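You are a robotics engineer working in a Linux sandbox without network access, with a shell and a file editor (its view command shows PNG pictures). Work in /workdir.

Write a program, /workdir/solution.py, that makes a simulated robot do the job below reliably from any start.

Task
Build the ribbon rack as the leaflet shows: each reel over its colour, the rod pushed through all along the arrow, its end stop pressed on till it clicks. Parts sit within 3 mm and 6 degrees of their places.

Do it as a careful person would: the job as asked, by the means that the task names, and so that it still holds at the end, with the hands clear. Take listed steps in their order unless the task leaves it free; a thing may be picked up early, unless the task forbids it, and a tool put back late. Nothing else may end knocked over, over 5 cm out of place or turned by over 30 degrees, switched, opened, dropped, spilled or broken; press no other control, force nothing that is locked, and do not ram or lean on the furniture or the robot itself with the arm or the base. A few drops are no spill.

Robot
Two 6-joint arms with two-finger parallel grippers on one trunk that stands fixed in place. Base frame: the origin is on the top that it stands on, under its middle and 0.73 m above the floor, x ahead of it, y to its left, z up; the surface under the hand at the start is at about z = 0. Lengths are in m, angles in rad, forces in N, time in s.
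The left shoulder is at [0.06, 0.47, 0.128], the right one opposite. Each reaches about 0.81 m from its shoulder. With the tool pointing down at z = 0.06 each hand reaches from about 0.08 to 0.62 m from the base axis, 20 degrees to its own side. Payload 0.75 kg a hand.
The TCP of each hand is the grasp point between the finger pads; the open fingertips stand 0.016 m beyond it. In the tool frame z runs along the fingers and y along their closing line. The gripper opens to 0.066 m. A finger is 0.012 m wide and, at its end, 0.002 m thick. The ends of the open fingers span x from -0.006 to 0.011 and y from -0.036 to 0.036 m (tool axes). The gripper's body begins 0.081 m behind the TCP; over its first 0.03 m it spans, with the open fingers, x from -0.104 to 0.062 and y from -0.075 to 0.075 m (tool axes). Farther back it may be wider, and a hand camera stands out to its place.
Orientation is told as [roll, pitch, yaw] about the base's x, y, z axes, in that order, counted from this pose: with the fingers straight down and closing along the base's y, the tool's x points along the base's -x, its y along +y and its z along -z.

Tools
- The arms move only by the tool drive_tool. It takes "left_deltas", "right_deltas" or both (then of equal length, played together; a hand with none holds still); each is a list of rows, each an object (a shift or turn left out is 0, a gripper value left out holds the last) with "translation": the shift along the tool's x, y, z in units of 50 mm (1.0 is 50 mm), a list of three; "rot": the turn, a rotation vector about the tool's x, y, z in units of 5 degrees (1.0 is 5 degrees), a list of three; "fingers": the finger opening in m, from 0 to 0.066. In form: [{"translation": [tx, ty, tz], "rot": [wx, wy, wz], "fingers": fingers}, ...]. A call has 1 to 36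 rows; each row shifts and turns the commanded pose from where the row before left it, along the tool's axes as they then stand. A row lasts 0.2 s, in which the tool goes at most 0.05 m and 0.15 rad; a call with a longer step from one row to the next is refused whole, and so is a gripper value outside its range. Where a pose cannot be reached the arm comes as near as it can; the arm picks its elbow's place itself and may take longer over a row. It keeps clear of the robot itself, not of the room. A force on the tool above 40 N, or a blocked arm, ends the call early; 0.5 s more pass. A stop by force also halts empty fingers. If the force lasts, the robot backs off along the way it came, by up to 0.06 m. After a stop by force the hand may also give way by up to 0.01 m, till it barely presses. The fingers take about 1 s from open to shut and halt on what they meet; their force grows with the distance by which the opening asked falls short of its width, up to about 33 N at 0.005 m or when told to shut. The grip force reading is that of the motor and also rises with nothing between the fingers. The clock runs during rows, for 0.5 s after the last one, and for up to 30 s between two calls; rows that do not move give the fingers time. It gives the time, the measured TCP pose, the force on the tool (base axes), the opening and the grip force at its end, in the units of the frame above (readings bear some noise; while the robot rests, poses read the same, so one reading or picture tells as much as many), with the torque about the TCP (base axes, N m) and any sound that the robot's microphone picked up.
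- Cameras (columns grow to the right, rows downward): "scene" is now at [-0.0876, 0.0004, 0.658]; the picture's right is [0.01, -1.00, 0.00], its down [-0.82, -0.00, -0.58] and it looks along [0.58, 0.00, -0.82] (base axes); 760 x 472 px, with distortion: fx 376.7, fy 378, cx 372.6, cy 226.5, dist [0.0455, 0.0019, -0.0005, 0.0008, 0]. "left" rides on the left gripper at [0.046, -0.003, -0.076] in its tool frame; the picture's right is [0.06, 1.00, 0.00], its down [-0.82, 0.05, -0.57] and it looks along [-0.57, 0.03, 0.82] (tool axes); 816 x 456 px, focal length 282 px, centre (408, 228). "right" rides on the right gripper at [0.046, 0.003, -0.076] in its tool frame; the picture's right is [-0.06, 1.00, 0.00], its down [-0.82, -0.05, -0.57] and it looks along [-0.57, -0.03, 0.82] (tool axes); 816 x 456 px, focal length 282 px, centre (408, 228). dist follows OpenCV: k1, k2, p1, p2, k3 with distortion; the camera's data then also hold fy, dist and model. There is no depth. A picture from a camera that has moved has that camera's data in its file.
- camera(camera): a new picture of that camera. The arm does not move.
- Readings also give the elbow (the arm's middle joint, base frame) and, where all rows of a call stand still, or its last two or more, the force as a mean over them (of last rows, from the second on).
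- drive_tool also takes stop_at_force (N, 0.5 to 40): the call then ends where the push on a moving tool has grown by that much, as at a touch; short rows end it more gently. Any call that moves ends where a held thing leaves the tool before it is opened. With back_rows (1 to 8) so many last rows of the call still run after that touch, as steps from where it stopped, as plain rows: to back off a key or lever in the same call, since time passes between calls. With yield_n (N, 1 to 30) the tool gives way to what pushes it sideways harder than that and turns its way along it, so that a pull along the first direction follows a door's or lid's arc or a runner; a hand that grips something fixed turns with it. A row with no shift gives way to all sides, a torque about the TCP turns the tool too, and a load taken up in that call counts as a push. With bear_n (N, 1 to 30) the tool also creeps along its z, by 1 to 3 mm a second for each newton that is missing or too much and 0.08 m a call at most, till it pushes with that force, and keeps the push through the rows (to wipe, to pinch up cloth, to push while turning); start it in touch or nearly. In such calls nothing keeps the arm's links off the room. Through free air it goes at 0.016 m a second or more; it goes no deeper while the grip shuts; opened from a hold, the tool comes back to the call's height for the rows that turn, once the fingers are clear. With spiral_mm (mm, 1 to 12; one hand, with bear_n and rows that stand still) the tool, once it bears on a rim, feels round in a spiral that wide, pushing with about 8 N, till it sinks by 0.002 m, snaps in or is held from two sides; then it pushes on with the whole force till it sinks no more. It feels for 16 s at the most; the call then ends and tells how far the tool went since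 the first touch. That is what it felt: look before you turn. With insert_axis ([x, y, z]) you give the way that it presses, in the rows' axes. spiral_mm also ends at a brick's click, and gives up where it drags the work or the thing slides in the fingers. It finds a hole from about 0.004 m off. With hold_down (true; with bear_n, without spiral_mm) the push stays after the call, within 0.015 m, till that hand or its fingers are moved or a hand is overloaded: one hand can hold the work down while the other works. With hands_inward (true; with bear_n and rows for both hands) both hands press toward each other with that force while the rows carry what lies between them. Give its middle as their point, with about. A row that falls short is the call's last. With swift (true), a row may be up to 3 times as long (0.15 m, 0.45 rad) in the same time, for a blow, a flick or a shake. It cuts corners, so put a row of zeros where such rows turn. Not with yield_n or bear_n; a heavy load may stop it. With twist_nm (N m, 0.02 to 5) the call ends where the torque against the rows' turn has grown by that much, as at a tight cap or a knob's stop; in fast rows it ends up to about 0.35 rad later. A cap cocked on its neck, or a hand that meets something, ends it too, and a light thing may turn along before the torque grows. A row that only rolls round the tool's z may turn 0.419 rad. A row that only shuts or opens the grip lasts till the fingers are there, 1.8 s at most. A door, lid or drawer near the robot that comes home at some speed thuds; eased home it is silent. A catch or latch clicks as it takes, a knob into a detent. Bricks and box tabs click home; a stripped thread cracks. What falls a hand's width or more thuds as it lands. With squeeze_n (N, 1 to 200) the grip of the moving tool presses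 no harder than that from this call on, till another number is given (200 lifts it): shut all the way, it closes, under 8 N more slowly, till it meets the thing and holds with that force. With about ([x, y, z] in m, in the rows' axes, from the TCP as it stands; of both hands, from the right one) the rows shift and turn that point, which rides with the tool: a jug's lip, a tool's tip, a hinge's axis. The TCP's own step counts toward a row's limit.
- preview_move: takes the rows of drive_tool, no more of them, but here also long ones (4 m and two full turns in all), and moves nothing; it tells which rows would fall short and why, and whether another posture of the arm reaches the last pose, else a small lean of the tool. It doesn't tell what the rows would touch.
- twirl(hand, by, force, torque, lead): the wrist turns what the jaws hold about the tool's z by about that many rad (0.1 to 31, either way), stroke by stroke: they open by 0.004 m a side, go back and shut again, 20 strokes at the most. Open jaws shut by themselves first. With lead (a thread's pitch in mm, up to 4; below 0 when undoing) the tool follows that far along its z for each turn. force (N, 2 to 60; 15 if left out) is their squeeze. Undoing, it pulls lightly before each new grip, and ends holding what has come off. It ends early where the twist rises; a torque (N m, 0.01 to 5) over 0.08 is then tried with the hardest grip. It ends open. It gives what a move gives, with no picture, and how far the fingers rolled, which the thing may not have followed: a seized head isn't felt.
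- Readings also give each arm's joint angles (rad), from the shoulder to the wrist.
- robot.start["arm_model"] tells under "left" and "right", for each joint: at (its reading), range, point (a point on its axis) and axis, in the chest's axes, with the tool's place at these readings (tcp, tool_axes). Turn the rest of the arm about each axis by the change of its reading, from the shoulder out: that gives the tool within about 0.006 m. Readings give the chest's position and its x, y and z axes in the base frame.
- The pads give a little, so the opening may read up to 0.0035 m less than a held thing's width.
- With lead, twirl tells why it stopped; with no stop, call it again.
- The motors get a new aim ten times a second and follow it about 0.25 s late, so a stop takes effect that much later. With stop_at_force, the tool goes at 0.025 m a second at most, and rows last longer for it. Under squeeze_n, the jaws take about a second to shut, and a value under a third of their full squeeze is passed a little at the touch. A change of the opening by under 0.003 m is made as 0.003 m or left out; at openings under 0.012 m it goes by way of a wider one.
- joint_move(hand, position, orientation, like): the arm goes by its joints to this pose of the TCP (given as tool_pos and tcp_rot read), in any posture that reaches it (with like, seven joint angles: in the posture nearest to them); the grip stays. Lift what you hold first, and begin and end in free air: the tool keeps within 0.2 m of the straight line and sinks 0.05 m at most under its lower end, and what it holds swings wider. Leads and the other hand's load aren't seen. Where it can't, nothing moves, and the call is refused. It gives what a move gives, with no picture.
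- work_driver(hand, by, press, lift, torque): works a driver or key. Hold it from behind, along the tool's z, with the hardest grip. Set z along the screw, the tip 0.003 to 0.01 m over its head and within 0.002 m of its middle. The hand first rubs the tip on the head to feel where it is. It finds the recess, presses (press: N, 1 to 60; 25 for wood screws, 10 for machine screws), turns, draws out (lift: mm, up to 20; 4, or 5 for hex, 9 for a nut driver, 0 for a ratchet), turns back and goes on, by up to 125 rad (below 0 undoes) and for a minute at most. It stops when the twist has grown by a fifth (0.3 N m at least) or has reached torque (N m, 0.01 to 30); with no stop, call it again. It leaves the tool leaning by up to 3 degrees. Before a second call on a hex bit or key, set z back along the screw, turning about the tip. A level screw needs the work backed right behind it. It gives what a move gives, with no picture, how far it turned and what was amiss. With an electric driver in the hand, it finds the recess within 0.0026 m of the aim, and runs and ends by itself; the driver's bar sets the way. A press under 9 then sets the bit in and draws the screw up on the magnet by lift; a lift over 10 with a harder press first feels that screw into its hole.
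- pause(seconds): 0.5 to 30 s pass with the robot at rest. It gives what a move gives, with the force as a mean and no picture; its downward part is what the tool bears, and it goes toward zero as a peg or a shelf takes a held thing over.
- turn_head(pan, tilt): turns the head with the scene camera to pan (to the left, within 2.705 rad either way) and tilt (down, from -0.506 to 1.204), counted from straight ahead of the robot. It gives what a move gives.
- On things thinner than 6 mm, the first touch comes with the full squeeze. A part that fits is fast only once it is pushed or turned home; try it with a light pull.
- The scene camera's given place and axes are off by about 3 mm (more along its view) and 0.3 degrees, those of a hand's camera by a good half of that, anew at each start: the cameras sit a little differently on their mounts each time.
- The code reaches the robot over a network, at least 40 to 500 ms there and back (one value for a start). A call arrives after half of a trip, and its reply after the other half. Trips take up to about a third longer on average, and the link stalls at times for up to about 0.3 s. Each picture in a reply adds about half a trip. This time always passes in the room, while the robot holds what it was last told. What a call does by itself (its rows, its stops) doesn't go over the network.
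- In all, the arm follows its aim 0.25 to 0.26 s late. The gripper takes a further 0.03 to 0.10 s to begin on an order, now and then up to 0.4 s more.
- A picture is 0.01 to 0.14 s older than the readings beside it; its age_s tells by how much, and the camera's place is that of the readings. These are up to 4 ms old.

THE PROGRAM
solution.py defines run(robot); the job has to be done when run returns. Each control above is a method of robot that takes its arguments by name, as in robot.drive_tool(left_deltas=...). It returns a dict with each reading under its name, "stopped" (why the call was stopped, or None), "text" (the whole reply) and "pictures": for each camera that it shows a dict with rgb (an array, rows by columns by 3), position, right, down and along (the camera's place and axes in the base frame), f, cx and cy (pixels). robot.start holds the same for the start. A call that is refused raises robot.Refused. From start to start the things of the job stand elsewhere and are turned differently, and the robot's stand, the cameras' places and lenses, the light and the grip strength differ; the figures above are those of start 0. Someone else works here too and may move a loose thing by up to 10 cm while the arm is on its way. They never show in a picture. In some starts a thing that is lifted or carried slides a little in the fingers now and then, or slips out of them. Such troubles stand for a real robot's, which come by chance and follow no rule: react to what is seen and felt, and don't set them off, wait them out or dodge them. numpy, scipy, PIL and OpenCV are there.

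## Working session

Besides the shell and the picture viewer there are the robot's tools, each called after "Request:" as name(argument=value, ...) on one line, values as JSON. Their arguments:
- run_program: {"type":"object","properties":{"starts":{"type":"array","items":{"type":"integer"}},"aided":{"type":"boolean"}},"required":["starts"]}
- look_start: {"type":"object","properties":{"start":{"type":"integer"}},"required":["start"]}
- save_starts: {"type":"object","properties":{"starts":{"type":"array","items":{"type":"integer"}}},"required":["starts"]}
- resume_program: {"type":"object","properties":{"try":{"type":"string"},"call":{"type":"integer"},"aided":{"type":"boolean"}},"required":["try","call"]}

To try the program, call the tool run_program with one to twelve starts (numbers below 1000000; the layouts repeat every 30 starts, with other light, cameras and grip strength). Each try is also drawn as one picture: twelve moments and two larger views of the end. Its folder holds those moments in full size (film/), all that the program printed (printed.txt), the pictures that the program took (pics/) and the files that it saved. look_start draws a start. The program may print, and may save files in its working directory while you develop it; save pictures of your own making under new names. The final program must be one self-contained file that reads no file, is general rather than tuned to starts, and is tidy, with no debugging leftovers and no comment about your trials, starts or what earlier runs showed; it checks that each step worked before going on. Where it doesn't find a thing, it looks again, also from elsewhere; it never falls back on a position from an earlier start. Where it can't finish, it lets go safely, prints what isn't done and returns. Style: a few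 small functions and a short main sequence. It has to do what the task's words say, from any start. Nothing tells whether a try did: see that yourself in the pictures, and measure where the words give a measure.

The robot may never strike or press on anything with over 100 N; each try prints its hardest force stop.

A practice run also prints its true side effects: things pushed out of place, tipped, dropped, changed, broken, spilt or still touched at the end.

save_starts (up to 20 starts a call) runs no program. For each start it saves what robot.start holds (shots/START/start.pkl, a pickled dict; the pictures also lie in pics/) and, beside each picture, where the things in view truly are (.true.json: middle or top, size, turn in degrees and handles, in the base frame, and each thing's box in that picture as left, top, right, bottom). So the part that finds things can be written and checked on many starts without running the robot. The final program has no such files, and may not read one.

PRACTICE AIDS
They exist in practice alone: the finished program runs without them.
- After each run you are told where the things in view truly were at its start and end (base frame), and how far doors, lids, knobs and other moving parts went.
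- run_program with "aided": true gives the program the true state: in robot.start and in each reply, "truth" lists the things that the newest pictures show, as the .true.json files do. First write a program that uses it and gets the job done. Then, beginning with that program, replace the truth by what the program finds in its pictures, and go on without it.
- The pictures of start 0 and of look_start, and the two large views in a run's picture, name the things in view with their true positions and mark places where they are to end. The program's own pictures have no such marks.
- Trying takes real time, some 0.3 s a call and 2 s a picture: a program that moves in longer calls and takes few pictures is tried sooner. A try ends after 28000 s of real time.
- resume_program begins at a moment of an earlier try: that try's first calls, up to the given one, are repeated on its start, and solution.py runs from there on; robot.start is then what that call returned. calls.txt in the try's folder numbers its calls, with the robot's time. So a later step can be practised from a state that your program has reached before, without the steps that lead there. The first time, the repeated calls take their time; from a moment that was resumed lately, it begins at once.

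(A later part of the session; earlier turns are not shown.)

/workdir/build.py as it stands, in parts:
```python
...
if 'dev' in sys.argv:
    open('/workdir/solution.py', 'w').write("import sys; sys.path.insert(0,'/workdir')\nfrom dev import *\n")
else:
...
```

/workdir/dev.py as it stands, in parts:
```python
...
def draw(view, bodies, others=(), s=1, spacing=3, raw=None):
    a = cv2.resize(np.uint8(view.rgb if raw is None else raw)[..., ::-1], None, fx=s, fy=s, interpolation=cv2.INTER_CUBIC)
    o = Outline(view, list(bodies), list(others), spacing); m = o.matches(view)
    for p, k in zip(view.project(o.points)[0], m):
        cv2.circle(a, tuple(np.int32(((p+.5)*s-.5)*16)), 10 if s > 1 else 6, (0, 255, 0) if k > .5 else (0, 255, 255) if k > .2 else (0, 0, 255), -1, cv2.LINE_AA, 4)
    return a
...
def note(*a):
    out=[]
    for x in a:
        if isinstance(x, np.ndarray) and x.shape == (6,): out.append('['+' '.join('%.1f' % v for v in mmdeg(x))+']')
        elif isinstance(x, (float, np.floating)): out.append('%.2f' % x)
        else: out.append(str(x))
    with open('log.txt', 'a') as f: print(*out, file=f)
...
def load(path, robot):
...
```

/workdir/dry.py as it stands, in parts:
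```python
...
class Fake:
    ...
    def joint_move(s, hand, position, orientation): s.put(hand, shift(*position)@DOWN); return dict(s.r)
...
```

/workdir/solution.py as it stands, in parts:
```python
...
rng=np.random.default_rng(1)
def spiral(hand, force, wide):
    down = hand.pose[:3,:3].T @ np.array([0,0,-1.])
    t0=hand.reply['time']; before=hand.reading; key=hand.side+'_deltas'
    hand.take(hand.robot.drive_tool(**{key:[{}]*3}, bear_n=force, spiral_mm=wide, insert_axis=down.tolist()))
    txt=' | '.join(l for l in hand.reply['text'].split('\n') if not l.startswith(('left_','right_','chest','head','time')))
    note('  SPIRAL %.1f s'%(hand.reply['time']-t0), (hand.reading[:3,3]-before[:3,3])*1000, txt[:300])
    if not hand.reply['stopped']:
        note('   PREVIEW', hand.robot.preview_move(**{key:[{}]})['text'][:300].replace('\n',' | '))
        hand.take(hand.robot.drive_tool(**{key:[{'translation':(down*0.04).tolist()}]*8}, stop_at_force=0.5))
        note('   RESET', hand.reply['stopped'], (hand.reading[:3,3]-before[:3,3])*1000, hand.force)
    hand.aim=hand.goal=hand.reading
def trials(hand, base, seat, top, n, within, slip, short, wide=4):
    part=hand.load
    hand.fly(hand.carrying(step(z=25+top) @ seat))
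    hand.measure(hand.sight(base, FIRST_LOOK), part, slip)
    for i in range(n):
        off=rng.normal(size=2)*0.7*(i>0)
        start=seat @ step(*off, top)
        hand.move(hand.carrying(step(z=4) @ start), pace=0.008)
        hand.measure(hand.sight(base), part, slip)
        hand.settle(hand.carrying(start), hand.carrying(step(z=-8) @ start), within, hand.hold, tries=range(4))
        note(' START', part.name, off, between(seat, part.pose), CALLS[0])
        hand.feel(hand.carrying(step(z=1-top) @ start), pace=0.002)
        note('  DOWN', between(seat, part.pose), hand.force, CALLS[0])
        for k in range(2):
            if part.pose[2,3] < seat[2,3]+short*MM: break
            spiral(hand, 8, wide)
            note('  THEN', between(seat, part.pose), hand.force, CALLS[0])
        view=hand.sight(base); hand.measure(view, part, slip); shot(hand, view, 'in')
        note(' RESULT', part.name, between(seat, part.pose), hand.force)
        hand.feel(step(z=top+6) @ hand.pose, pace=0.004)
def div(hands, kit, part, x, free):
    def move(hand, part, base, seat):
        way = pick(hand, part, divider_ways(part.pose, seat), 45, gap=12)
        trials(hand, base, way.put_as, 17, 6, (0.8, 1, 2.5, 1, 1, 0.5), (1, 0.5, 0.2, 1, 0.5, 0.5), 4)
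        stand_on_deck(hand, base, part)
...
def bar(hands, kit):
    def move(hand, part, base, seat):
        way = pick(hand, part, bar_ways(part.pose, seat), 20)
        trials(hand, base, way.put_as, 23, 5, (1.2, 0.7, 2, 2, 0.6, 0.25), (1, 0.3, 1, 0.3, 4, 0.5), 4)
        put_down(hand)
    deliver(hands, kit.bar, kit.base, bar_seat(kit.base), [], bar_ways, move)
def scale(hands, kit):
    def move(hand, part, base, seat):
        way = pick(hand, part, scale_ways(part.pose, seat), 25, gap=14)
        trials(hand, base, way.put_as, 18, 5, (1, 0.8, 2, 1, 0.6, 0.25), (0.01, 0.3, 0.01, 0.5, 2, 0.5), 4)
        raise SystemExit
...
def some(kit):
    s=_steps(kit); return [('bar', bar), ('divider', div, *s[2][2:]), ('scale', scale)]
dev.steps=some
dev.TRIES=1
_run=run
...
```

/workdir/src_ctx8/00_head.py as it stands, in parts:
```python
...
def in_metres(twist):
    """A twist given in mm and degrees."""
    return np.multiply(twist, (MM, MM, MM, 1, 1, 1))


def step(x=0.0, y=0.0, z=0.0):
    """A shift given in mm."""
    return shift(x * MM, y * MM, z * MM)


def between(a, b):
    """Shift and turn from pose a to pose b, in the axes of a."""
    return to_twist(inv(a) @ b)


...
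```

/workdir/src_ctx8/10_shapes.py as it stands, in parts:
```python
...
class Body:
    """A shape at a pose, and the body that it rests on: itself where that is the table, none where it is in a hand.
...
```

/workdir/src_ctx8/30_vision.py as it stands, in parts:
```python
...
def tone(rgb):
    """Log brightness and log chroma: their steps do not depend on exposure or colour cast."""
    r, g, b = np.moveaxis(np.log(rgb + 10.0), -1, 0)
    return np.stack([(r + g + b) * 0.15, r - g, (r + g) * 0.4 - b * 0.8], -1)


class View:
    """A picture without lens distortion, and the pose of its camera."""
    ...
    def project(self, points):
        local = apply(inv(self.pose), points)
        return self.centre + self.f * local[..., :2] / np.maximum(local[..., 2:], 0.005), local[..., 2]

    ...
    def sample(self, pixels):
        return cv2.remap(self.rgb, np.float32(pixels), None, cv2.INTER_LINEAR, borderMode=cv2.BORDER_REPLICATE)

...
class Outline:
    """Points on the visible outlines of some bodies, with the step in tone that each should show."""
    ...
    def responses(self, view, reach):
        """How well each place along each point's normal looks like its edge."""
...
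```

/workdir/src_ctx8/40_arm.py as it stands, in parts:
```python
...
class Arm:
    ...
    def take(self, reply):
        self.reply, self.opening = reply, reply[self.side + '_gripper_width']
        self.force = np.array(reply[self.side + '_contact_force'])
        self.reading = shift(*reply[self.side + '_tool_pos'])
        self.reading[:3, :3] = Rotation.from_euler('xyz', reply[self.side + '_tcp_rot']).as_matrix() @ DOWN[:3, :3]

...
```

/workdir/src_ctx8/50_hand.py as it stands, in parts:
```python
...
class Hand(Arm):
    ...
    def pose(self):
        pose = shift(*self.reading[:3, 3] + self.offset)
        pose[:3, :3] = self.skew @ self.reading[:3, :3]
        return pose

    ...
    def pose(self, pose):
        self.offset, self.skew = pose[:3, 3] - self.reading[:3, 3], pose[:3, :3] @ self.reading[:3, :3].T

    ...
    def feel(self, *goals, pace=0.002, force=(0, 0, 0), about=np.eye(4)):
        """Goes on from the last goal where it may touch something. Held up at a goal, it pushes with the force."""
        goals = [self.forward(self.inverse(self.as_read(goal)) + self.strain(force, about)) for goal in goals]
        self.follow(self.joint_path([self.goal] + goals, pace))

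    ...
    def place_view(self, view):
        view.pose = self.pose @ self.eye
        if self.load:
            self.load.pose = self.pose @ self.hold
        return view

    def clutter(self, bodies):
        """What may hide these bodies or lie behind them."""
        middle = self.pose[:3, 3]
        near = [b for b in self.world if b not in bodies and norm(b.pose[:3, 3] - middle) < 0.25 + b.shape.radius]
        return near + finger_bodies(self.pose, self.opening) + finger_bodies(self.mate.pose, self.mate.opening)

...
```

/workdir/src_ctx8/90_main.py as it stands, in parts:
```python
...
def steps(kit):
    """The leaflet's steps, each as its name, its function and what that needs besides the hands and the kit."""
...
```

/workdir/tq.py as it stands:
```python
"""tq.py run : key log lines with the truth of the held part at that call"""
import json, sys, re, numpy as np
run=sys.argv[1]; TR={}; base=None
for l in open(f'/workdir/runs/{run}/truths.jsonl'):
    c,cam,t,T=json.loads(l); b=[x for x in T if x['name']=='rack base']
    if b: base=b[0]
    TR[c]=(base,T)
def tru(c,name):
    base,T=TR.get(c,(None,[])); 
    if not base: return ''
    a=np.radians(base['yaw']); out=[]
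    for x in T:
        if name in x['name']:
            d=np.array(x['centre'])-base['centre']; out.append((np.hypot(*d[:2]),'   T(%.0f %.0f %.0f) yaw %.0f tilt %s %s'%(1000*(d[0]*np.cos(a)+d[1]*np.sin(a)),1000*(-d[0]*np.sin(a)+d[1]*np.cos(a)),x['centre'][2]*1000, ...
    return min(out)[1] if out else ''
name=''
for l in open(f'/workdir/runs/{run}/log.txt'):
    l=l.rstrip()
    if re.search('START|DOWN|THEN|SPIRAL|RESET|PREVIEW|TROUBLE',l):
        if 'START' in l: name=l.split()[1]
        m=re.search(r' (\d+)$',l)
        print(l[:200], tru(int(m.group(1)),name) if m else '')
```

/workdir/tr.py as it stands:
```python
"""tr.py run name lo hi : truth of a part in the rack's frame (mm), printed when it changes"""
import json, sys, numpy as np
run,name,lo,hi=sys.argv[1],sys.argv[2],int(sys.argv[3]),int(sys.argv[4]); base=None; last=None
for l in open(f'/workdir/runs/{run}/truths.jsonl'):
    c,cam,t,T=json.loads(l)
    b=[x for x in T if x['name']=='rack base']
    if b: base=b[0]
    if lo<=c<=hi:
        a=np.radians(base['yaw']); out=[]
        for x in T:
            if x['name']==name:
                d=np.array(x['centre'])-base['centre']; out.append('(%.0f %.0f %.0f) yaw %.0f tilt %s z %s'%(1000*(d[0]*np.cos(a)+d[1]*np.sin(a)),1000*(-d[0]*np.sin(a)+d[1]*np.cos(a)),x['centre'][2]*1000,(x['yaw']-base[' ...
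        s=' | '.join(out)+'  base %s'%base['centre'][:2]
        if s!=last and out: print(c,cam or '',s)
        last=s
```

```bash
cd /workdir; cat > t40.py <<'EOF'
from dev import *
from PIL import Image
def pic(run, name):
    d=json.load(open(f'runs/{run}/pics/{name}.json')); d['rgb']=np.array(Image.open(f'runs/{run}/pics/{name}.png').convert('RGB')); return d
if __name__=='__main__':
    K,hands,_=pickle.load(open('runs/051_start74/bar.state','rb'))
    hands[0].mate, hands[1].mate = hands[::-1]
    h=hands[1]; d=pic('051_start74','015_right'); print({k:v for k,v in d.items() if k!='rgb'})
    v=View(d); h.reading=v.pose@inv(h.mount); h.opening=0.038; h.place_view(v)
    b=Body('b',BAR,K.bar.pose)
    s=fit(v,[b],h.clutter([K.bar]),h.pose,in_metres(FIRST_LOOK)); print(s)
    o=Outline(v,[b],h.clutter([K.bar]),3); off,st=o.responses(v,4)
    px=v.project(o.points)[0]
    for i in range(0,len(px),12):
        n=o.normals[i]; print(px[i].round(), o.steps[i].round(2), o.leeway[i].round(2), (tone(v.sample((px[i]+2*n)[None,None]))-tone(v.sample((px[i]-2*n)[None,None]))).ravel().round(2), st[i].max().round(2), off[i][st[i].argmax()].round(1), v.sample((px[i]+2*n)[None,None]).ravel().round(), v.sample((px[i]-2*n)[None,None]).ravel().round())
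    cv2.imwrite('v/a.png', draw(v,[b],h.clutter([K.bar]),s=3)[:900,900:1500])
EOF
python3 t40.py
```

```text
{'position': [0.3816, -0.4443, 0.1134], 'right': [-0.9921, -0.1215, 0.0303], 'down': [-0.0349, 0.5003, 0.8652], 'along': [-0.1202, 0.8573, -0.5006], 'f': 281.9, 'cx': 408.0, 'cy': 228.0, 'age_s': 0.025}
(np.float32(0.25248682), 226, array([-0.005,  0.001, -0.005, -0.29 , -1.262, -0.293]))
[362.   3.] [0.09 0.34 0.25] [-0.  0.] [-0.07  0.14  0.14] 0.74 0.1 [143. 128.  93.] [149. 155. 127.]
[367.  33.] [0.09 0.34 0.25] [-0.  0.] [0.07 0.11 0.11] 0.11 2.4 [156. 143. 106.] [117. 121.  98.]
[372.  63.] [0.09 0.34 0.25] [-0.  0.] [0.18 0.15 0.12] 0.17 2.0 [192. 167. 125.] [109. 111.  90.]
[377.  92.] [0.09 0.34 0.25] [-0.  0.] [0.23 0.15 0.11] 0.11 1.7 [213. 188. 143.] [109. 112.  90.]
[382. 121.] [0.09 0.34 0.25] [-0.  0.] [0.25 0.12 0.08] 0.33 1.3 [227. 207. 160.] [113. 117.  93.]
[386. 150.] [0.09 0.34 0.25] [-0.  0.] [0.19 0.06 0.04] 0.45 -2.0 [241. 236. 187.] [147. 153. 124.]
[391. 179.] [0.09 0.34 0.25] [-0.  0.] [0.19 0.04 0.03] 0.46 -2.0 [251. 246. 197.] [154. 158. 128.]
[396. 207.] [0.09 0.34 0.25] [-0.  0.] [0.21 0.03 0.02] 0.36 -3.0 [253. 252. 202.] [152. 156. 126.]
[400. 235.] [0.09 0.34 0.25] [-0.  0.] [0.19 0.03 0.01] 0.41 -3.1 [254. 254. 205.] [160. 164. 130.]
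[412. 256.] [0.09 0.34 0.25] [-0.  0.] [0.1  0.07 0.07] 0.53 -0.2 [249. 239. 188.] [184. 191. 159.]
[420. 234.] [0.09 0.34 0.25] [-0.  0.] [0.18 0.08 0.08] 0.57 0.1 [251. 235. 183.] [152. 155. 128.]
[419. 207.] [0.09 0.34 0.25] [-0.  0.] [0.16 0.06 0.08] 0.5 0.0 [253. 239. 186.] [161. 161. 136.]
[418. 179.] [0.09 0.34 0.25] [-0.  0.] [0.17 0.02 0.06] 0.27 -0.1 [254. 245. 194.] [163. 162. 135.]
[416. 150.] [0.09 0.34 0.25] [-0.  0.] [0.16 0.01 0.05] 0.21 -0.2 [254. 250. 199.] [172. 171. 143.]
[415. 122.] [0.09 0.34 0.25] [-0.  0.] [0.22 0.   0.01] 0.12 -0.5 [254. 250. 199.] [151. 149. 119.]
[414.  93.] [0.09 0.34 0.25] [-0.  0.] [0.21 0.   0.  ] 0.25 -0.5 [253. 250. 200.] [156. 155. 123.]
[413.  64.] [0.09 0.34 0.25] [-0.  0.] [ 0.23 -0.01 -0.03] 0.1 -0.8 [255. 254. 209.] [151. 149. 117.]
[412.  35.] [0.09 0.34 0.25] [-0.  0.] [ 0.36 -0.1  -0.1 ] 0.02 -0.9 [255. 255. 211.] [120. 108.  82.]
[410.   6.] [0.09 0.34 0.25] [-0.  0.] [ 0.35 -0.09 -0.11] 0.0 -1.1 [254. 254. 208.] [122. 111.  81.]
```

View /workdir/v/a.png

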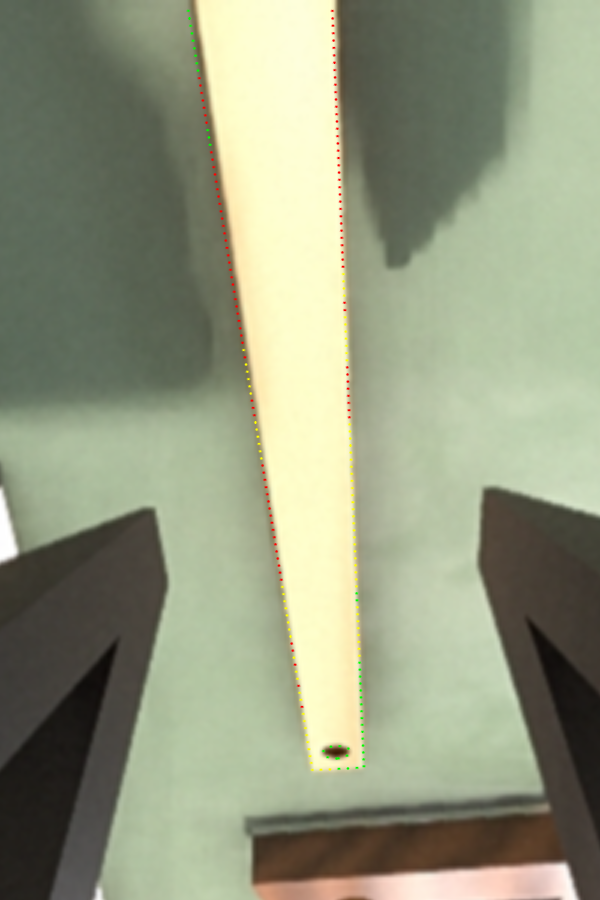

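```bash
cd /workdir; grep -l "left the tool" runs/*/log.txt runs/*/printed.txt 2>/dev/null; for r in $(grep -l "left the tool" runs/*/log.txt); do echo == $r; grep -n -B3 "STOPPED.*left the tool" $r | cut -c1-150; done; echo; echo holds per run; for r in runs/0[345]*/; do n=$(grep -c "^  hold" $r/log.txt 2>/dev/null); echo -n "$(basename $r):$n "; done
```

```text
runs/046_start75/log.txt
runs/048_start64/log.txt
runs/048_start69/log.txt
runs/051_start64/log.txt
runs/046_start75/printed.txt
runs/048_start64/printed.txt
runs/048_start69/printed.txt
runs/051_start64/printed.txt
== runs/046_start75/log.txt
586-   settle 2 [-1.7 0.2 0.3 0.1 -0.3 -0.4]
587-  at part [0.7 -0.5 0.7 -0.0 -0.1 -0.2]
588-  hold 12.90 [-0.7 0.0 -0.4 0.0 0.1 0.0]
589:   STOPPED 690 stopped in row 11 (right hand): the held thing left the tool; the commanded pose is now the measured one
== runs/048_start64/log.txt
404-   settle 0 [1.5 1.0 1.8 0.0 0.0 0.0]
405-  at part [-0.9 -0.1 1.3 -0.0 -0.1 -0.1]
406-  hold 13.30 [1.0 0.0 0.6 0.0 0.1 0.0]
407:   STOPPED 438 stopped in row 15 (right hand): the held thing left the tool; the commanded pose is now the measured one
== runs/048_start69/log.txt
402-   settle 0 [1.7 -0.1 0.7 0.0 0.5 0.2]
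403-  at part [-1.4 -0.8 -0.6 -0.0 0.5 -0.4]
404-  hold 2.50 [0.8 0.0 1.2 0.0 -0.3 0.0]
405:   STOPPED 421 stopped in row 4 (left hand): the held thing left the tool; the commanded pose is now the measured one
== runs/051_start64/log.txt
28-   settle 1 [-0.1 -0.5 1.1 0.6 0.1 -0.2]
29-  at part [0.7 1.1 -0.0 -0.1 -0.1 -0.0]
30-  hold 13.00 [-0.9 0.0 0.7 0.0 0.2 0.0]
31:   STOPPED 22 stopped in row 4 (right hand): the held thing left the tool; the commanded pose is now the measured one

holds per run
030_start19: 031_start19: 032_start19: 033_start19: 034_start19: 035_start19: 036_start19: 037_start19: 038_start19: 039_start19: 040_start19: 041_start30: 041_start31: 041_start32: 041_start33: 041_start34: 041_start35: 041_start36: 041_start37: 041_start38: 041_start39: 042_start60:4 042_start61:18 042_start62:15 042_start63:15 043_start62:1 044_start62:1 045_start64: 045_start65: 045_start66: 045_start69: 045_start72: 045_start74: 045_start75: 045_start81: 046_start64:27 046_start65:20 046_start66:5 046_start69:23 046_start72:21 046_start74:26 046_start75:25 046_start81:22 047_start64:0 047_start66:0 048_start64:12 048_start66:16 048_start69:12 048_start74:15 048_start81:14 049_start64:9 049_start66:10 049_start69:9 049_start74:9 050_start66:3 051_start64:1 051_start66:1 051_start74:0 
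```

```bash
cd /workdir; for a in "046_start75 guide" "048_start64 guide" "048_start69 brass"; do set -- $a; c=$(grep "STOPPED.*left the tool" runs/$1/log.txt | head -1 | awk '{print $2}'); n='guide bar'; [ $2 = brass ] && n='brass inch scale'; echo == $1 $c; python3 tr.py $1 "$n" $((c-12)) $((c+1)); done; sed -n 18,26p runs/051_start64/calls.txt | cut -c1-200
```

```text
== 046_start75 690
678  (295 -80 5) yaw -26 tilt 0 z [0.0, 0.01]  base [0.33, -0.013]
688  (294 -79 14) yaw -26 tilt 4 z [0.0, 0.027]  base [0.33, -0.013]
689  (305 -86 62) yaw -25 tilt 28 z [0.0, 0.125]  base [0.33, -0.013]
690  (262 -84 5) yaw -22 tilt 0 z [0.0, 0.01]  base [0.33, -0.013]
== 048_start64 438
426  (372 12 5) yaw -24 tilt 0 z [0.0, 0.01]  base [0.397, -0.055]
435  (372 11 5) yaw -24 tilt 1 z [0.0, 0.01]  base [0.397, -0.055]
436  (373 11 14) yaw -24 tilt 4 z [0.0, 0.027]  base [0.397, -0.055]
437  (384 5 63) yaw -24 tilt 28 z [0.0, 0.126]  base [0.397, -0.055]
438  (268 -9 7) yaw -22 tilt 90 z [0.0, 0.014]  base [0.396, -0.03]
== 048_start69 421
409  (84 -133 19) yaw 28 tilt 0 z [0.004, 0.034]  base [0.389, -0.056]
419  (84 -133 19) yaw 28 tilt 1 z [0.004, 0.034]  base [0.389, -0.056]
420  (83 -135 31) yaw 28 tilt 1 z [0.016, 0.047]  base [0.389, -0.056]
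421  (76 -143 19) yaw 29 tilt 8 z [0.004, 0.034]  base [0.389, -0.056]
422  (77 -142 19) yaw 29 tilt 8 z [0.004, 0.034]  base [0.389, -0.056]
18 53.2 s drive_tool
19 54.8 s drive_tool
20 55.9 s drive_tool
21 57.4 s drive_tool
22 59.4 s drive_tool
23 60.2 s drive_tool
24 61.8 s drive_tool
25 63.1 s drive_tool
26 64.0 s drive_tool
```

```bash
cd /workdir; python3 - <<'EOF'
s=open('solution.py').read()
a=s.index("    if not hand.reply['stopped']:"); b=s.index("def trials")
s=s[:a]+"""    hand.aim=hand.goal=hand.reading
    hand.unsure = not hand.reply['stopped']
def resync(hand):
    if getattr(hand,'unsure',False):
        hand.feel(step(z=25) @ hand.pose, pace=0.004)
        r=hand.reply; p=r[hand.side+'_tool_pos']; o=r[hand.side+'_tcp_rot']; was=hand.reading
        hand.take(hand.robot.joint_move(hand=hand.side, position=list(p), orientation=list(o))); hand.aim=hand.goal=was; hand.unsure=False
        note('  RESET', between(was, hand.reading))
"""+s[b:]
s=s.replace("for k in range(2):","for k in range(1):").replace("        hand.feel(step(z=top+6) @ hand.pose, pace=0.004)\n","        hand.feel(step(z=top+6) @ hand.pose, pace=0.004); resync(hand)\n")
s=s.replace("off=rng.normal(size=2)*0.7*(i>0)","off=rng.normal(size=2)*0.3*(i>0)")
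s=s.replace("17, 6, (0.8","17, 8, (0.8").replace("18, 5, (1, 0.8","18, 6, (1, 0.8").replace("[('bar', bar), ('divider', div, *s[2][2:]), ('scale', scale)]","[('divider', div, *s[2][2:]), ('scale', scale)]").replace("dev.TRIES=1","dev.TRIES=2").replace("short, wide=4","short, wide=3")
open('solution.py','w').write(s)
EOF
```

```text
(no output)
```

Request:
run_program(starts=[66,64,74], aided=true)

```text
start 66: the program ran to its end; ended at 474 s after 216 calls; force stops 0; side effects: rr scale is still touched; rr scale does not stay where it was left; picture: runs/052_start66/film.png
truly, at the start (base frame, m): rack base middle [0.344, -0.059, 0.021], turned -97.0 degrees; divider middle [0.212, 0.34, 0.037], turned -120.0 degrees; divider middle [0.19, 0.302, 0.037], turned -120.0 degrees; divider middle [0.168, 0.264, 0.037], turned -120.0 degrees; divider middle [0.146, 0.226, 0.037], turned -120.0 degrees; divider middle [0.124, 0.188, 0.037], turned -120.0 degrees; divider middle [0.102, 0.15, 0.037], turned -120.0 degrees; red ribbon reel middle [0.342, 0.229, 0.034], turned -4.0 degrees; yellow ribbon reel middle [0.353, 0.394, 0.034], turned -4.0 degrees; green ribbon reel middle [0.338, 0.174, 0.034], turned -4.0 degrees; blue ribbon reel middle [0.346, 0.284, 0.034], turned -4.0 degrees; purple ribbon reel middle [0.349, 0.339, 0.034], turned -4.0 degrees; reel rod middle [0.216, -0.407, 0.025], turned 2.0 degrees; guide bar middle [0.522, -0.377, 0.005], turned -160.0 degrees; brass inch scale middle [0.199, -0.089, 0.019], turned -114.0 degrees; black end stop middle [0.267, -0.403, 0.016], turned -178.0 degrees
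truly, at the end (base frame, m): rack base middle [0.341, -0.056, 0.021], turned -97.0 degrees; divider middle [0.212, 0.341, 0.037], turned -120.0 degrees; divider middle [0.19, 0.302, 0.037], turned -120.0 degrees; divider middle [0.168, 0.264, 0.037], turned -120.0 degrees; divider middle [0.305, -0.127, 0.029], turned 124.0 degrees; divider middle [0.124, 0.188, 0.037], turned -120.0 degrees; divider middle [0.102, 0.15, 0.037], turned -120.0 degrees; red ribbon reel middle [0.342, 0.229, 0.034], turned -4.0 degrees; yellow ribbon reel middle [0.353, 0.394, 0.034], turned -4.0 degrees; green ribbon reel middle [0.338, 0.174, 0.034], turned -4.0 degrees; blue ribbon reel middle [0.346, 0.284, 0.034], turned -4.0 degrees; purple ribbon reel middle [0.349, 0.339, 0.034], turned -4.0 degrees; reel rod middle [0.216, -0.407, 0.025], turned 2.0 degrees; guide bar middle [0.522, -0.377, 0.005], turned -160.0 degrees; brass inch scale middle [0.29, -0.045, 0.084], turned -96.0 degrees; black end stop middle [0.267, -0.403, 0.016], turned -178.0 degrees

start 64: the program ran to its end; ended at 234 s after 114 calls; force stops 0; side effects: rr divider3 is still touched; picture: runs/052_start64/film.png
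truly, at the start (base frame, m): rack base middle [0.398, -0.056, 0.021], turned -75.0 degrees; divider middle [0.241, 0.324, 0.037], turned -113.0 degrees; divider middle [0.224, 0.284, 0.037], turned -113.0 degrees; divider middle [0.206, 0.244, 0.037], turned -113.0 degrees; divider middle [0.189, 0.203, 0.037], turned -113.0 degrees; divider middle [0.171, 0.163, 0.037], turned -113.0 degrees; divider middle [0.154, 0.122, 0.037], turned -113.0 degrees; red ribbon reel middle [0.438, 0.229, 0.034], turned 1.0 degrees; yellow ribbon reel middle [0.435, 0.394, 0.034], turned 1.0 degrees; green ribbon reel middle [0.438, 0.174, 0.034], turned 1.0 degrees; blue ribbon reel middle [0.437, 0.284, 0.034], turned 1.0 degrees; purple ribbon reel middle [0.436, 0.339, 0.034], turned 1.0 degrees; reel rod middle [0.231, -0.362, 0.025], turned -15.0 degrees; guide bar middle [0.505, -0.412, 0.005], turned -98.0 degrees; brass inch scale middle [0.223, -0.114, 0.019], turned -66.0 degrees; black end stop middle [0.28, -0.373, 0.016], turned 165.0 degrees
truly, at the end (base frame, m): rack base middle [0.397, -0.054, 0.021], turned -74.0 degrees; divider middle [0.241, 0.324, 0.037], turned -113.0 degrees; divider middle [0.224, 0.284, 0.037], turned -113.0 degrees; divider middle [0.206, 0.243, 0.037], turned -113.0 degrees; divider middle [0.421, -0.071, 0.073], turned 107.0 degrees; divider middle [0.171, 0.163, 0.037], turned -113.0 degrees; divider middle [0.154, 0.122, 0.037], turned -113.0 degrees; red ribbon reel middle [0.438, 0.229, 0.034], turned 1.0 degrees; yellow ribbon reel middle [0.435, 0.394, 0.034], turned 1.0 degrees; green ribbon reel middle [0.438, 0.174, 0.034], turned 1.0 degrees; blue ribbon reel middle [0.437, 0.284, 0.034], turned 1.0 degrees; reel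 rod middle [0.231, -0.362, 0.025], turned -15.0 degrees; guide bar middle [0.505, -0.412, 0.005], turned -98.0 degrees; brass inch scale middle [0.223, -0.114, 0.019], turned -66.0 degrees; black end stop middle [0.28, -0.373, 0.016], turned 165.0 degrees; ribbon rack leaflet middle [0.616, -0.052, 0.133], turned -92.0 degrees
divider: the left arm cannot reach [ 0.419 -0.073  0.137]
Not done: divider, scale (the left arm cannot reach [ 0.418 -0.07   0.137]).
The left hand could not be taken clear: the left arm cannot reach [ 0.419 -0.068  0.137]

start 74: the program ran to its end; ended at 409 s after 170 calls; force stops 0; side effects: rr scale is still touched; picture: runs/052_start74/film.png
truly, at the start (base frame, m): rack base middle [0.277, -0.065, 0.021], turned 105.0 degrees; divider middle [0.092, 0.309, 0.037], turned -93.0 degrees; divider middle [0.089, 0.265, 0.037], turned -93.0 degrees; divider middle [0.087, 0.221, 0.037], turned -93.0 degrees; divider middle [0.085, 0.177, 0.037], turned -93.0 degrees; divider middle [0.082, 0.133, 0.037], turned -93.0 degrees; divider middle [0.08, 0.089, 0.037], turned -93.0 degrees; red ribbon reel middle [0.324, 0.235, 0.034], turned -9.0 degrees; yellow ribbon reel middle [0.349, 0.398, 0.034], turned -9.0 degrees; green ribbon reel middle [0.316, 0.181, 0.034], turned -9.0 degrees; blue ribbon reel middle [0.332, 0.29, 0.034], turned -9.0 degrees; purple ribbon reel middle [0.341, 0.344, 0.034], turned -9.0 degrees; reel rod middle [0.187, -0.406, 0.025], turned 8.0 degrees; guide bar middle [0.371, -0.366, 0.005], turned -80.0 degrees; brass inch scale middle [0.106, -0.058, 0.019], turned -108.0 degrees; black end stop middle [0.238, -0.397, 0.016], turned -172.0 degrees
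truly, at the end (base frame, m): rack base middle [0.277, -0.064, 0.021], turned 105.0 degrees; divider middle [0.092, 0.309, 0.037], turned -93.0 degrees; divider middle [0.09, 0.265, 0.037], turned -93.0 degrees; divider middle [0.087, 0.221, 0.037], turned -93.0 degrees; divider middle [0.324, -0.127, 0.028], turned -40.0 degrees; divider middle [0.083, 0.133, 0.037], turned -93.0 degrees; divider middle [0.08, 0.09, 0.037], turned -93.0 degrees; red ribbon reel middle [0.324, 0.235, 0.034], turned -9.0 degrees; yellow ribbon reel middle [0.349, 0.398, 0.034], turned -9.0 degrees; green ribbon reel middle [0.316, 0.181, 0.034], turned -9.0 degrees; blue ribbon reel middle [0.332, 0.29, 0.034], turned -9.0 degrees; purple ribbon reel middle [0.341, 0.344, 0.034], turned -9.0 degrees; reel rod middle [0.187, -0.406, 0.025], turned 8.0 degrees; guide bar middle [0.371, -0.366, 0.005], turned -80.0 degrees; brass inch scale middle [0.321, -0.05, 0.065], turned 104.0 degrees; black end stop middle [0.238, -0.397, 0.016], turned -172.0 degrees
```

```bash
cd /workdir; for r in 66 64 74; do echo == $r; python3 tq.py 052_start$r | sed -e 's/[a-z]* joints allow.*since the first touch//' -e 's/stopped in row 3 .*/STOP/' | cut -c1-150; done
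```

```text
== 66
 START divider [0. 0.] [-0.7 -0.7 18.9 -0.0 0.3 0.3] 34    T(22 18 58) yaw 1 tilt 4 [0.027, 0.089]
  DOWN [-5.9 -1.9 18.3 -0.3 1.7 -0.0] [ 2.4 -2.6 15.6] 35    T(27 19 58) yaw 1 tilt 1 [0.028, 0.089]
  SPIRAL 7.4 s [-2.2  4.7 -6.8] : [-0.002, 0.0047, -0.0069] | STOP
  THEN [-1.7 0.9 11.5 -0.2 2.0 0.9] [ 4.2 -7.8  1. ] 36    T(22 17 52) yaw 2 tilt 4 [0.021, 0.084]
 START divider [ 0.099 -0.391] [-0.0 -0.6 18.8 -0.1 0.0 0.0] 46    T(22 18 59) yaw 1 tilt 6 [0.028, 0.091]
  DOWN [-0.9 -0.5 4.3 -0.3 0.3 -0.2] [-4.3  8.1  2.4] 47    T(23 18 45) yaw 0 tilt 5 [0.013, 0.076]
  SPIRAL 17.1 s [-0.4  0.6 -5.3] : [-0.0006, 0.0006, -0.0053] 
  THEN [-1.4 -0.4 -1.0 -0.8 1.9 -0.2] [ 8.6 -9.6 12.3] 48    T(21 18 41) yaw 1 tilt 2 [0.01, 0.072]
  RESET [-3.8 0.5 5.0 -0.4 -0.7 -0.1] 
 START divider [0.272 0.134] [0.2 0.2 14.7 0.2 -0.1 0.3] 58    T(20 18 58) yaw 0 tilt 7 [0.027, 0.089]
  DOWN [-6.3 -0.1 9.9 -0.1 1.3 0.3] [ 4.3 -6.5 13.6] 59    T(28 18 54) yaw 0 tilt 23 [0.024, 0.085]
  SPIRAL 12.4 s [ -6.   -5.3 -10.1] : [-0.0058, -0.0051, -0.01] | STOP
  THEN [-12.7 5.5 -0.2 0.4 1.9 -0.2] [ 5.4 -8.9  1. ] 60    T(37 13 47) yaw -1 tilt 46 [0.021, 0.073]
 START divider [-0.161  0.174] [-1.0 0.7 18.6 -0.1 -0.0 -0.1] 68    T(26 17 65) yaw -1 tilt 48 [0.04, 0.091]
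  DOWN [-1.6 0.1 5.3 -0.4 0.3 0.0] [ 2.5 -2.   6.6] 69    T(26 17 52) yaw -1 tilt 47 [0.027, 0.077]
  SPIRAL 4.2 s [-1.8 -2.8 -8.6] : [-0.0016, -0.0026, -0.0082] | STOP
  THEN [-5.4 1.4 -3.3 -0.7 1.4 0.2] [  7.3 -10.8   3.1] 70    T(31 16 45) yaw 0 tilt 66 [0.027, 0.063]
 START divider [0.109 0.088] [-0.1 -0.7 17.4 -0.4 -0.1 0.1] 76    T(27 18 65) yaw -1 tilt 68 [0.048, 0.083]
  DOWN [-0.5 1.0 1.7 0.1 -0.2 -0.4] [ 1.3 -1.7  3.5] 77    T(27 16 50) yaw -3 tilt 68 [0.032, 0.067]
 START divider [0.009 0.164] [-0.9 -0.7 20.0 -0.4 0.4 0.2] 87    T(27 18 67) yaw 0 tilt 67 [0.05, 0.085]
  DOWN [-0.5 0.7 2.8 -0.0 0.1 -0.3] [ 1.4 -1.1  3.5] 88    T(27 17 50) yaw -2 tilt 67 [0.033, 0.068]
 START divider [-0.221 -0.049] [-0.1 0.6 17.4 0.1 0.2 0.0] 96    T(27 17 66) yaw -2 tilt 67 [0.048, 0.083]
  DOWN [-0.9 0.2 2.1 0.0 0.1 0.0] [ 0.9 -0.4  2.9] 97    T(27 17 50) yaw -2 tilt 67 [0.033, 0.068]
 START divider [-0.145  0.18 ] [0.1 0.9 15.3 0.2 -0.1 0.1] 105    T(26 17 63) yaw -2 tilt 68 [0.046, 0.081]
  DOWN [-0.6 1.1 0.7 0.2 -0.1 -0.4] [-1.8  4.5  3. ] 106    T(27 16 49) yaw -3 tilt 68 [0.031, 0.066]
 START scale [ 0. -0.] [-0.0 0.7 23.0 0.1 -0.4 0.1] 146    T(2 -47 48) yaw 0 tilt 1 [0.031, 0.066]
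  DOWN [4.2 2.8 20.7 0.6 -1.6 0.1] [-1.2  5.7 24.8] 147    T(6 -46 47) yaw 0 tilt 6 [0.022, 0.072]
  SPIRAL 16.8 s [-3.5  5.1 -4.6] : [-0.0035, 0.0053, -0.0044] 
  THEN [-0.1 -1.2 16.1 0.7 -2.2 -0.4] [ 3.3 -6.3  9.3] 148    T(1 -49 44) yaw -1 tilt 11 [0.01, 0.078]
  RESET [2.9 -0.4 5.4 0.3 0.7 -0.1] 
 START scale [-0.235 -0.077] [-1.0 -0.9 13.9 -0.1 0.5 -0.1] 162    T(0 -49 43) yaw 0 tilt 10 [0.01, 0.076]
  DOWN [2.4 -0.3 13.2 -0.0 -1.1 -0.1] [-1.7  5.2 24.9] 163    T(3 -48 43) yaw 0 tilt 10 [0.01, 0.075]
  SPIRAL 16.8 s [ 0.9 -1.3 -1.2] : [0.0008, -0.0011, -0.0012] 
  THEN [2.8 0.3 12.0 -0.8 0.2 -0.3] [-5.6 14.1  9.8] 164    T(3 -48 43) yaw 0 tilt 10 [0.01, 0.075]
  RESET [3.0 -0.4 5.8 0.1 0.8 -0.1] 
 START scale [ 0.002 -0.083] [-0.5 -0.5 15.8 -0.2 0.2 0.2] 178    T(-0 -48 46) yaw 0 tilt 10 [0.014, 0.079]
  DOWN [1.9 0.6 11.4 0.2 -0.6 0.2] [ 1.2  0.4 16.6] 179    T(2 -48 42) yaw 0 tilt 10 [0.01, 0.075]
  SPIRAL 16.7 s [ 0.   0.4 -1.3] : [0.0, 0.0005, -0.0014] 
  THEN [1.5 0.6 10.2 0.2 -0.7 0.8] [-2.2  4.5  9.9] 180    T(1 -48 42) yaw 0 tilt 10 [0.01, 0.074]
  RESET [2.3 -0.7 5.7 0.4 0.6 -0.1] 
 START scale [0.388 0.302] [0.4 0.2 17.4 0.0 0.2 0.2] 190    T(-0 -48 49) yaw 0 tilt 8 [0.02, 0.079]
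  DOWN [2.2 -0.2 10.0 -0.1 -0.4 -0.1] [ 1.6 -2.4 13.8] 191    T(1 -49 42) yaw 0 tilt 10 [0.01, 0.074]
  SPIRAL 16.7 s [-0.4 -0.2 -1.5] : [-0.0005, 0.0001, -0.0012] 
  THEN [3.0 -0.3 8.5 0.4 -1.3 0.1] [  4.8 -11.3   6.8] 192    T(1 -49 42) yaw -1 tilt 10 [0.01, 0.074]
  RESET [2.0 -0.5 5.5 0.4 0.6 -0.1] 
 START scale [-0.813 -0.567] [-1.0 -0.7 17.7 0.2 0.1 0.1] 200    T(-2 -50 51) yaw 0 tilt 8 [0.022, 0.08]
  DOWN [0.8 -0.6 8.3 -0.0 -0.4 0.0] [ 2.8 -4.4 12.3] 201    T(0 -49 42) yaw -1 tilt 10 [0.01, 0.073]
  SPIRAL 16.8 s [-0.1  1.7 -1.6] : [-0.0001, 0.002, -0.0016] 
  THEN [-0.1 -0.6 6.7 0.6 -1.7 -0.2] [-2.3  5.5  6. ] 202    T(-2 -50 41) yaw -1 tilt 10 [0.01, 0.073]
  RESET [2.7 -0.7 5.3 0.4 0.8 -0.1] 
 START scale [-0.052 -0.127] [0.5 0.2 17.5 -0.2 -0.2 0.1] 210    T(-1 -48 52) yaw 0 tilt 8 [0.022, 0.081]
  DOWN [0.8 0.3 7.0 -0.1 -0.2 0.3] [ 1.8 -3.7 13.6] 211    T(-1 -48 41) yaw 0 tilt 9 [0.01, 0.073]
  SPIRAL 16.7 s [-0.2 -0.1 -1.5] : [-0.0002, 0.0, -0.0013] 
  THEN [1.6 0.6 5.5 0.6 -1.5 1.2] [  6.  -11.9   9.6] 212    T(-0 -48 41) yaw 0 tilt 10 [0.01, 0.073]
  RESET [2.2 -0.7 6.0 0.3 0.7 0.1] 
== 64
 START divider [0. 0.] [-1.4 -0.0 20.9 -0.2 0.2 -0.3] 34    T(23 18 58) yaw 0 tilt 3 [0.027, 0.089]
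  DOWN [-8.0 0.1 19.2 -0.4 2.2 -0.3] [ 4.6 -6.5 16.5] 35    T(29 18 59) yaw 0 tilt 7 [0.028, 0.09]
  SPIRAL 4.9 s [-2.7  3.4 -7.4] : [-0.0027, 0.0038, -0.0074] | STOP
  THEN [-3.7 2.2 11.9 0.1 1.8 0.2] [-8.  10.6 -2.9] 36    T(25 16 52) yaw 1 tilt 14 [0.021, 0.084]
 START divider [ 0.099 -0.391] [-0.8 0.7 17.8 -0.1 -0.0 0.1] 46    T(23 18 58) yaw 1 tilt 15 [0.027, 0.09]
  DOWN [-5.2 2.6 10.6 0.1 1.2 -0.4] [  6.9 -10.9   9.3] 47    T(27 16 52) yaw 1 tilt 19 [0.02, 0.083]
  SPIRAL 16.0 s [ 0.1 -3.2 -9.3] : [0.0004, -0.0028, -0.0091] | STOP
  THEN [-9.2 3.6 1.3 0.4 2.8 0.5] [-4.6  8.  -3.1] 48    T(36 16 47) yaw -1 tilt 43 [0.019, 0.074]
 START divider [0.272 0.134] [1.0 -0.0 18.2 -0.1 0.0 -0.2] 56    T(26 18 63) yaw -2 tilt 45 [0.037, 0.09]
  DOWN [-3.3 -0.8 6.4 -0.3 0.7 -0.4] [ 1.4 -1.9  5.6] 57    T(29 19 52) yaw -1 tilt 48 [0.027, 0.077]
  SPIRAL 4.5 s [ 0.9 -3.  -5.9] : [0.0012, -0.0024, -0.005] | STOP
  THEN [-6.9 -0.2 0.4 0.7 1.5 0.2] [-9.1 10.8 -0.9] 58    T(34 18 47) yaw 2 tilt 63 [0.028, 0.067]
 START divider [-0.161  0.174] [-0.1 -0.1 16.1 -0.2 0.3 -0.1] 66    T(28 18 63) yaw 3 tilt 65 [0.044, 0.081]
  DOWN [-2.0 0.1 4.0 0.1 0.2 0.1] [0.6 0.5 3.3] 67    T(30 17 51) yaw 3 tilt 65 [0.032, 0.069]
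 START divider [0.109 0.088] [-0.3 0.6 17.4 -0.1 -0.0 0.1] 75    T(29 17 64) yaw 3 tilt 65 [0.045, 0.083]
  DOWN [-1.0 2.4 2.0 0.1 0.2 -0.3] [-0.7  0.2  3.1] 76    T(29 15 48) yaw 2 tilt 65 [0.03, 0.067]
 START divider [0.009 0.164] [-0.1 -0.6 17.0 0.1 -0.1 -0.1] 82    T(28 18 64) yaw 1 tilt 65 [0.045, 0.083]
  DOWN [-1.2 -0.0 3.3 0.1 0.3 0.0] [-1.6  0.9  2.9] 83    T(29 18 50) yaw 1 tilt 64 [0.031, 0.069]
 START divider [-0.221 -0.049] [-0.7 0.2 16.8 0.1 0.2 0.0] 91    T(29 18 64) yaw 1 tilt 64 [0.045, 0.083]
  DOWN [-1.1 0.2 3.1 -0.1 0.2 -0.0] [ 0.1 -0.3  3.1] 92    T(29 18 50) yaw 1 tilt 64 [0.031, 0.069]
 START divider [-0.145  0.18 ] [0.7 -0.1 15.3 0.1 -0.2 0.1] 100    T(27 18 62) yaw 1 tilt 64 [0.044, 0.081]
  DOWN [-0.6 -0.6 3.1 -0.1 -0.2 -0.0] [ 1.  -0.9  3.9] 101    T(29 19 50) yaw 1 tilt 64 [0.032, 0.069]
TROUBLE divider the left arm cannot reach [ 0.419 -0.073  0.137] 
== 74
 START divider [0. 0.] [0.1 0.4 16.1 -0.2 -0.0 -0.0] 27    T(-19 18 57) yaw 0 tilt 1 [0.026, 0.088]
  DOWN [-0.1 0.1 3.2 -0.1 -0.0 0.0] [ 0.2 -1.4  4.6] 28    T(-19 18 44) yaw 0 tilt 1 [0.013, 0.075]
 START divider [ 0.099 -0.391] [-0.4 0.6 18.8 0.2 -0.2 0.3] 34    T(-20 18 60) yaw 0 tilt 0 [0.029, 0.09]
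  DOWN [-0.0 -0.4 1.4 -0.1 0.1 0.0] [ 0.3 -1.2  3.4] 35    T(-20 19 42) yaw 0 tilt 1 [0.012, 0.073]
 START divider [0.272 0.134] [-0.2 -0.2 17.4 -0.2 -0.0 0.1] 41    T(-20 18 58) yaw 0 tilt 1 [0.028, 0.089]
  DOWN [0.1 -0.2 1.5 -0.1 0.1 -0.2] [0.2 0.9 3.6] 42    T(-20 18 42) yaw 0 tilt 1 [0.012, 0.073]
 START divider [-0.161  0.174] [0.1 0.2 16.3 0.1 0.0 -0.1] 48    T(-20 17 57) yaw 0 tilt 1 [0.027, 0.088]
  DOWN [-0.2 -0.3 1.8 0.2 -0.0 -0.2] [ 1.5 -1.9  4.2] 49    T(-20 18 43) yaw 0 tilt 1 [0.012, 0.074]
 START divider [0.109 0.088] [-0.3 0.8 16.1 -0.1 0.1 0.0] 55    T(-20 17 57) yaw 0 tilt 1 [0.026, 0.088]
  DOWN [-0.0 0.4 2.4 0.0 -0.0 0.1] [ 1.6 -2.   2.9] 56    T(-21 17 43) yaw 0 tilt 1 [0.013, 0.074]
 START divider [0.009 0.164] [-0.6 -0.0 17.6 -0.2 -0.2 0.1] 64    T(-20 18 58) yaw 0 tilt 1 [0.028, 0.089]
  DOWN [-0.3 -0.4 0.9 -0.0 0.0 -0.2] [-0.8  1.5  2.7] 65    T(-21 18 42) yaw 0 tilt 1 [0.011, 0.072]
 START divider [-0.221 -0.049] [0.1 0.2 17.9 -0.0 0.0 -0.0] 73    T(-20 18 58) yaw 0 tilt 1 [0.028, 0.089]
  DOWN [0.2 0.1 1.9 0.0 -0.1 0.1] [ 0.4 -1.9  3.6] 74    T(-21 17 42) yaw 0 tilt 1 [0.011, 0.073]
 START divider [-0.145  0.18 ] [0.1 0.6 17.6 0.0 -0.2 0.0] 80    T(-21 17 58) yaw 0 tilt 1 [0.028, 0.089]
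  DOWN [-0.1 -0.1 1.1 -0.1 0.3 -0.3] [-0.5  0.9  4.5] 81    T(-21 17 42) yaw 0 tilt 1 [0.011, 0.072]
 START scale [ 0. -0.] [-0.5 0.4 16.0 -0.1 0.3 -0.2] 113    T(3 -46 62) yaw -2 tilt 22 [0.01, 0.113]
  DOWN [1.1 -1.2 8.9 -0.1 -0.2 0.3] [ 2.2  3.3 14.3] 114    T(3 -48 48) yaw 0 tilt 13 [0.01, 0.086]
  SPIRAL 17.1 s [ 0.3 -0.4 -1.9] : [0.0005, -0.0004, -0.0019] 
  THEN [0.8 -1.9 6.8 0.1 -0.4 0.9] [ -8.9 -13.6  11.3] 115    T(1 -49 46) yaw 0 tilt 12 [0.01, 0.081]
  RESET [2.2 0.6 4.4 -0.3 0.6 0.0] 
 START scale [-0.235 -0.077] [-0.2 0.4 17.4 -0.2 0.1 0.2] 125    T(1 -45 56) yaw -1 tilt 12 [0.02, 0.091]
  DOWN [1.3 -0.6 7.2 0.1 -0.4 0.2] [ 2.8  4.7 12.8] 126    T(3 -46 46) yaw -1 tilt 12 [0.01, 0.081]
  SPIRAL 17.1 s [ 0.8  1.3 -1.6] : [0.0005, 0.001, -0.0014] 
  THEN [2.5 -2.1 5.4 0.3 -0.6 0.7] [-5.5 -8.1 15.5] 127    T(4 -48 44) yaw 0 tilt 11 [0.01, 0.079]
  RESET [1.7 1.3 5.1 -0.5 0.5 -0.0] 
 START scale [ 0.002 -0.083] [0.4 -0.1 18.5 -0.1 -0.0 -0.1] 135    T(1 -46 57) yaw -1 tilt 11 [0.023, 0.091]
  DOWN [0.4 -0.3 5.8 0.1 -0.3 0.3] [1.3 0.7 9.9] 136    T(1 -47 45) yaw -1 tilt 11 [0.01, 0.079]
  SPIRAL 17.0 s [ 0.7  1.  -1.3] : [0.0004, 0.0009, -0.0016] 
  THEN [1.5 -2.0 4.0 -0.2 -0.8 0.9] [ -8.7 -12.6  12.3] 137    T(2 -48 43) yaw 0 tilt 11 [0.01, 0.077]
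  RESET [2.2 0.3 4.5 -0.4 0.6 0.3] 
 START scale [0.388 0.302] [0.2 0.6 17.4 -0.1 -0.1 -0.1] 147    T(1 -45 57) yaw -2 tilt 11 [0.023, 0.09]
  DOWN [0.4 -0.4 4.4 0.0 -0.2 0.1] [2.  1.7 9.3] 148    T(1 -47 43) yaw -1 tilt 11 [0.01, 0.077]
  SPIRAL 17.0 s [ 0.2  1.9 -1.3] : [-0.0001, 0.0019, -0.0014] 
  THEN [2.5 -1.7 2.6 -0.2 -0.8 0.6] [ -7.9 -12.9  10.9] 149    T(3 -47 42) yaw 0 tilt 10 [0.01, 0.074]
  RESET [1.9 0.5 4.5 -0.4 0.6 0.1] 
 START scale [-0.813 -0.567] [-1.1 -1.2 18.6 -0.1 -0.1 -0.1] 157    T(-0 -47 57) yaw -2 tilt 10 [0.026, 0.089]
  DOWN [0.8 -3.1 10.3 -0.4 -0.6 -0.1] [ 1.8  4.3 15.1] 158    T(1 -49 46) yaw -1 tilt 5 [0.022, 0.069]
  SPIRAL 17.0 s [-0.1 -1.4 -1.3] : [-0.0005, -0.0018, -0.0012] 
  THEN [-0.1 -2.9 8.3 -0.5 -1.4 0.1] [3.1 8.8 7.6] 159    T(-1 -49 45) yaw -1 tilt 5 [0.022, 0.069]
  RESET [1.8 1.2 5.5 -0.6 0.6 0.0] 
 START scale [-0.052 -0.127] [0.5 -0.3 17.6 0.1 -0.0 0.2] 167    T(1 -47 55) yaw -1 tilt 6 [0.029, 0.08]
  DOWN [0.5 -0.6 3.7 0.0 -0.2 0.2] [-0.1 -0.6  4.6] 168    T(1 -47 43) yaw -1 tilt 8 [0.013, 0.072]
```

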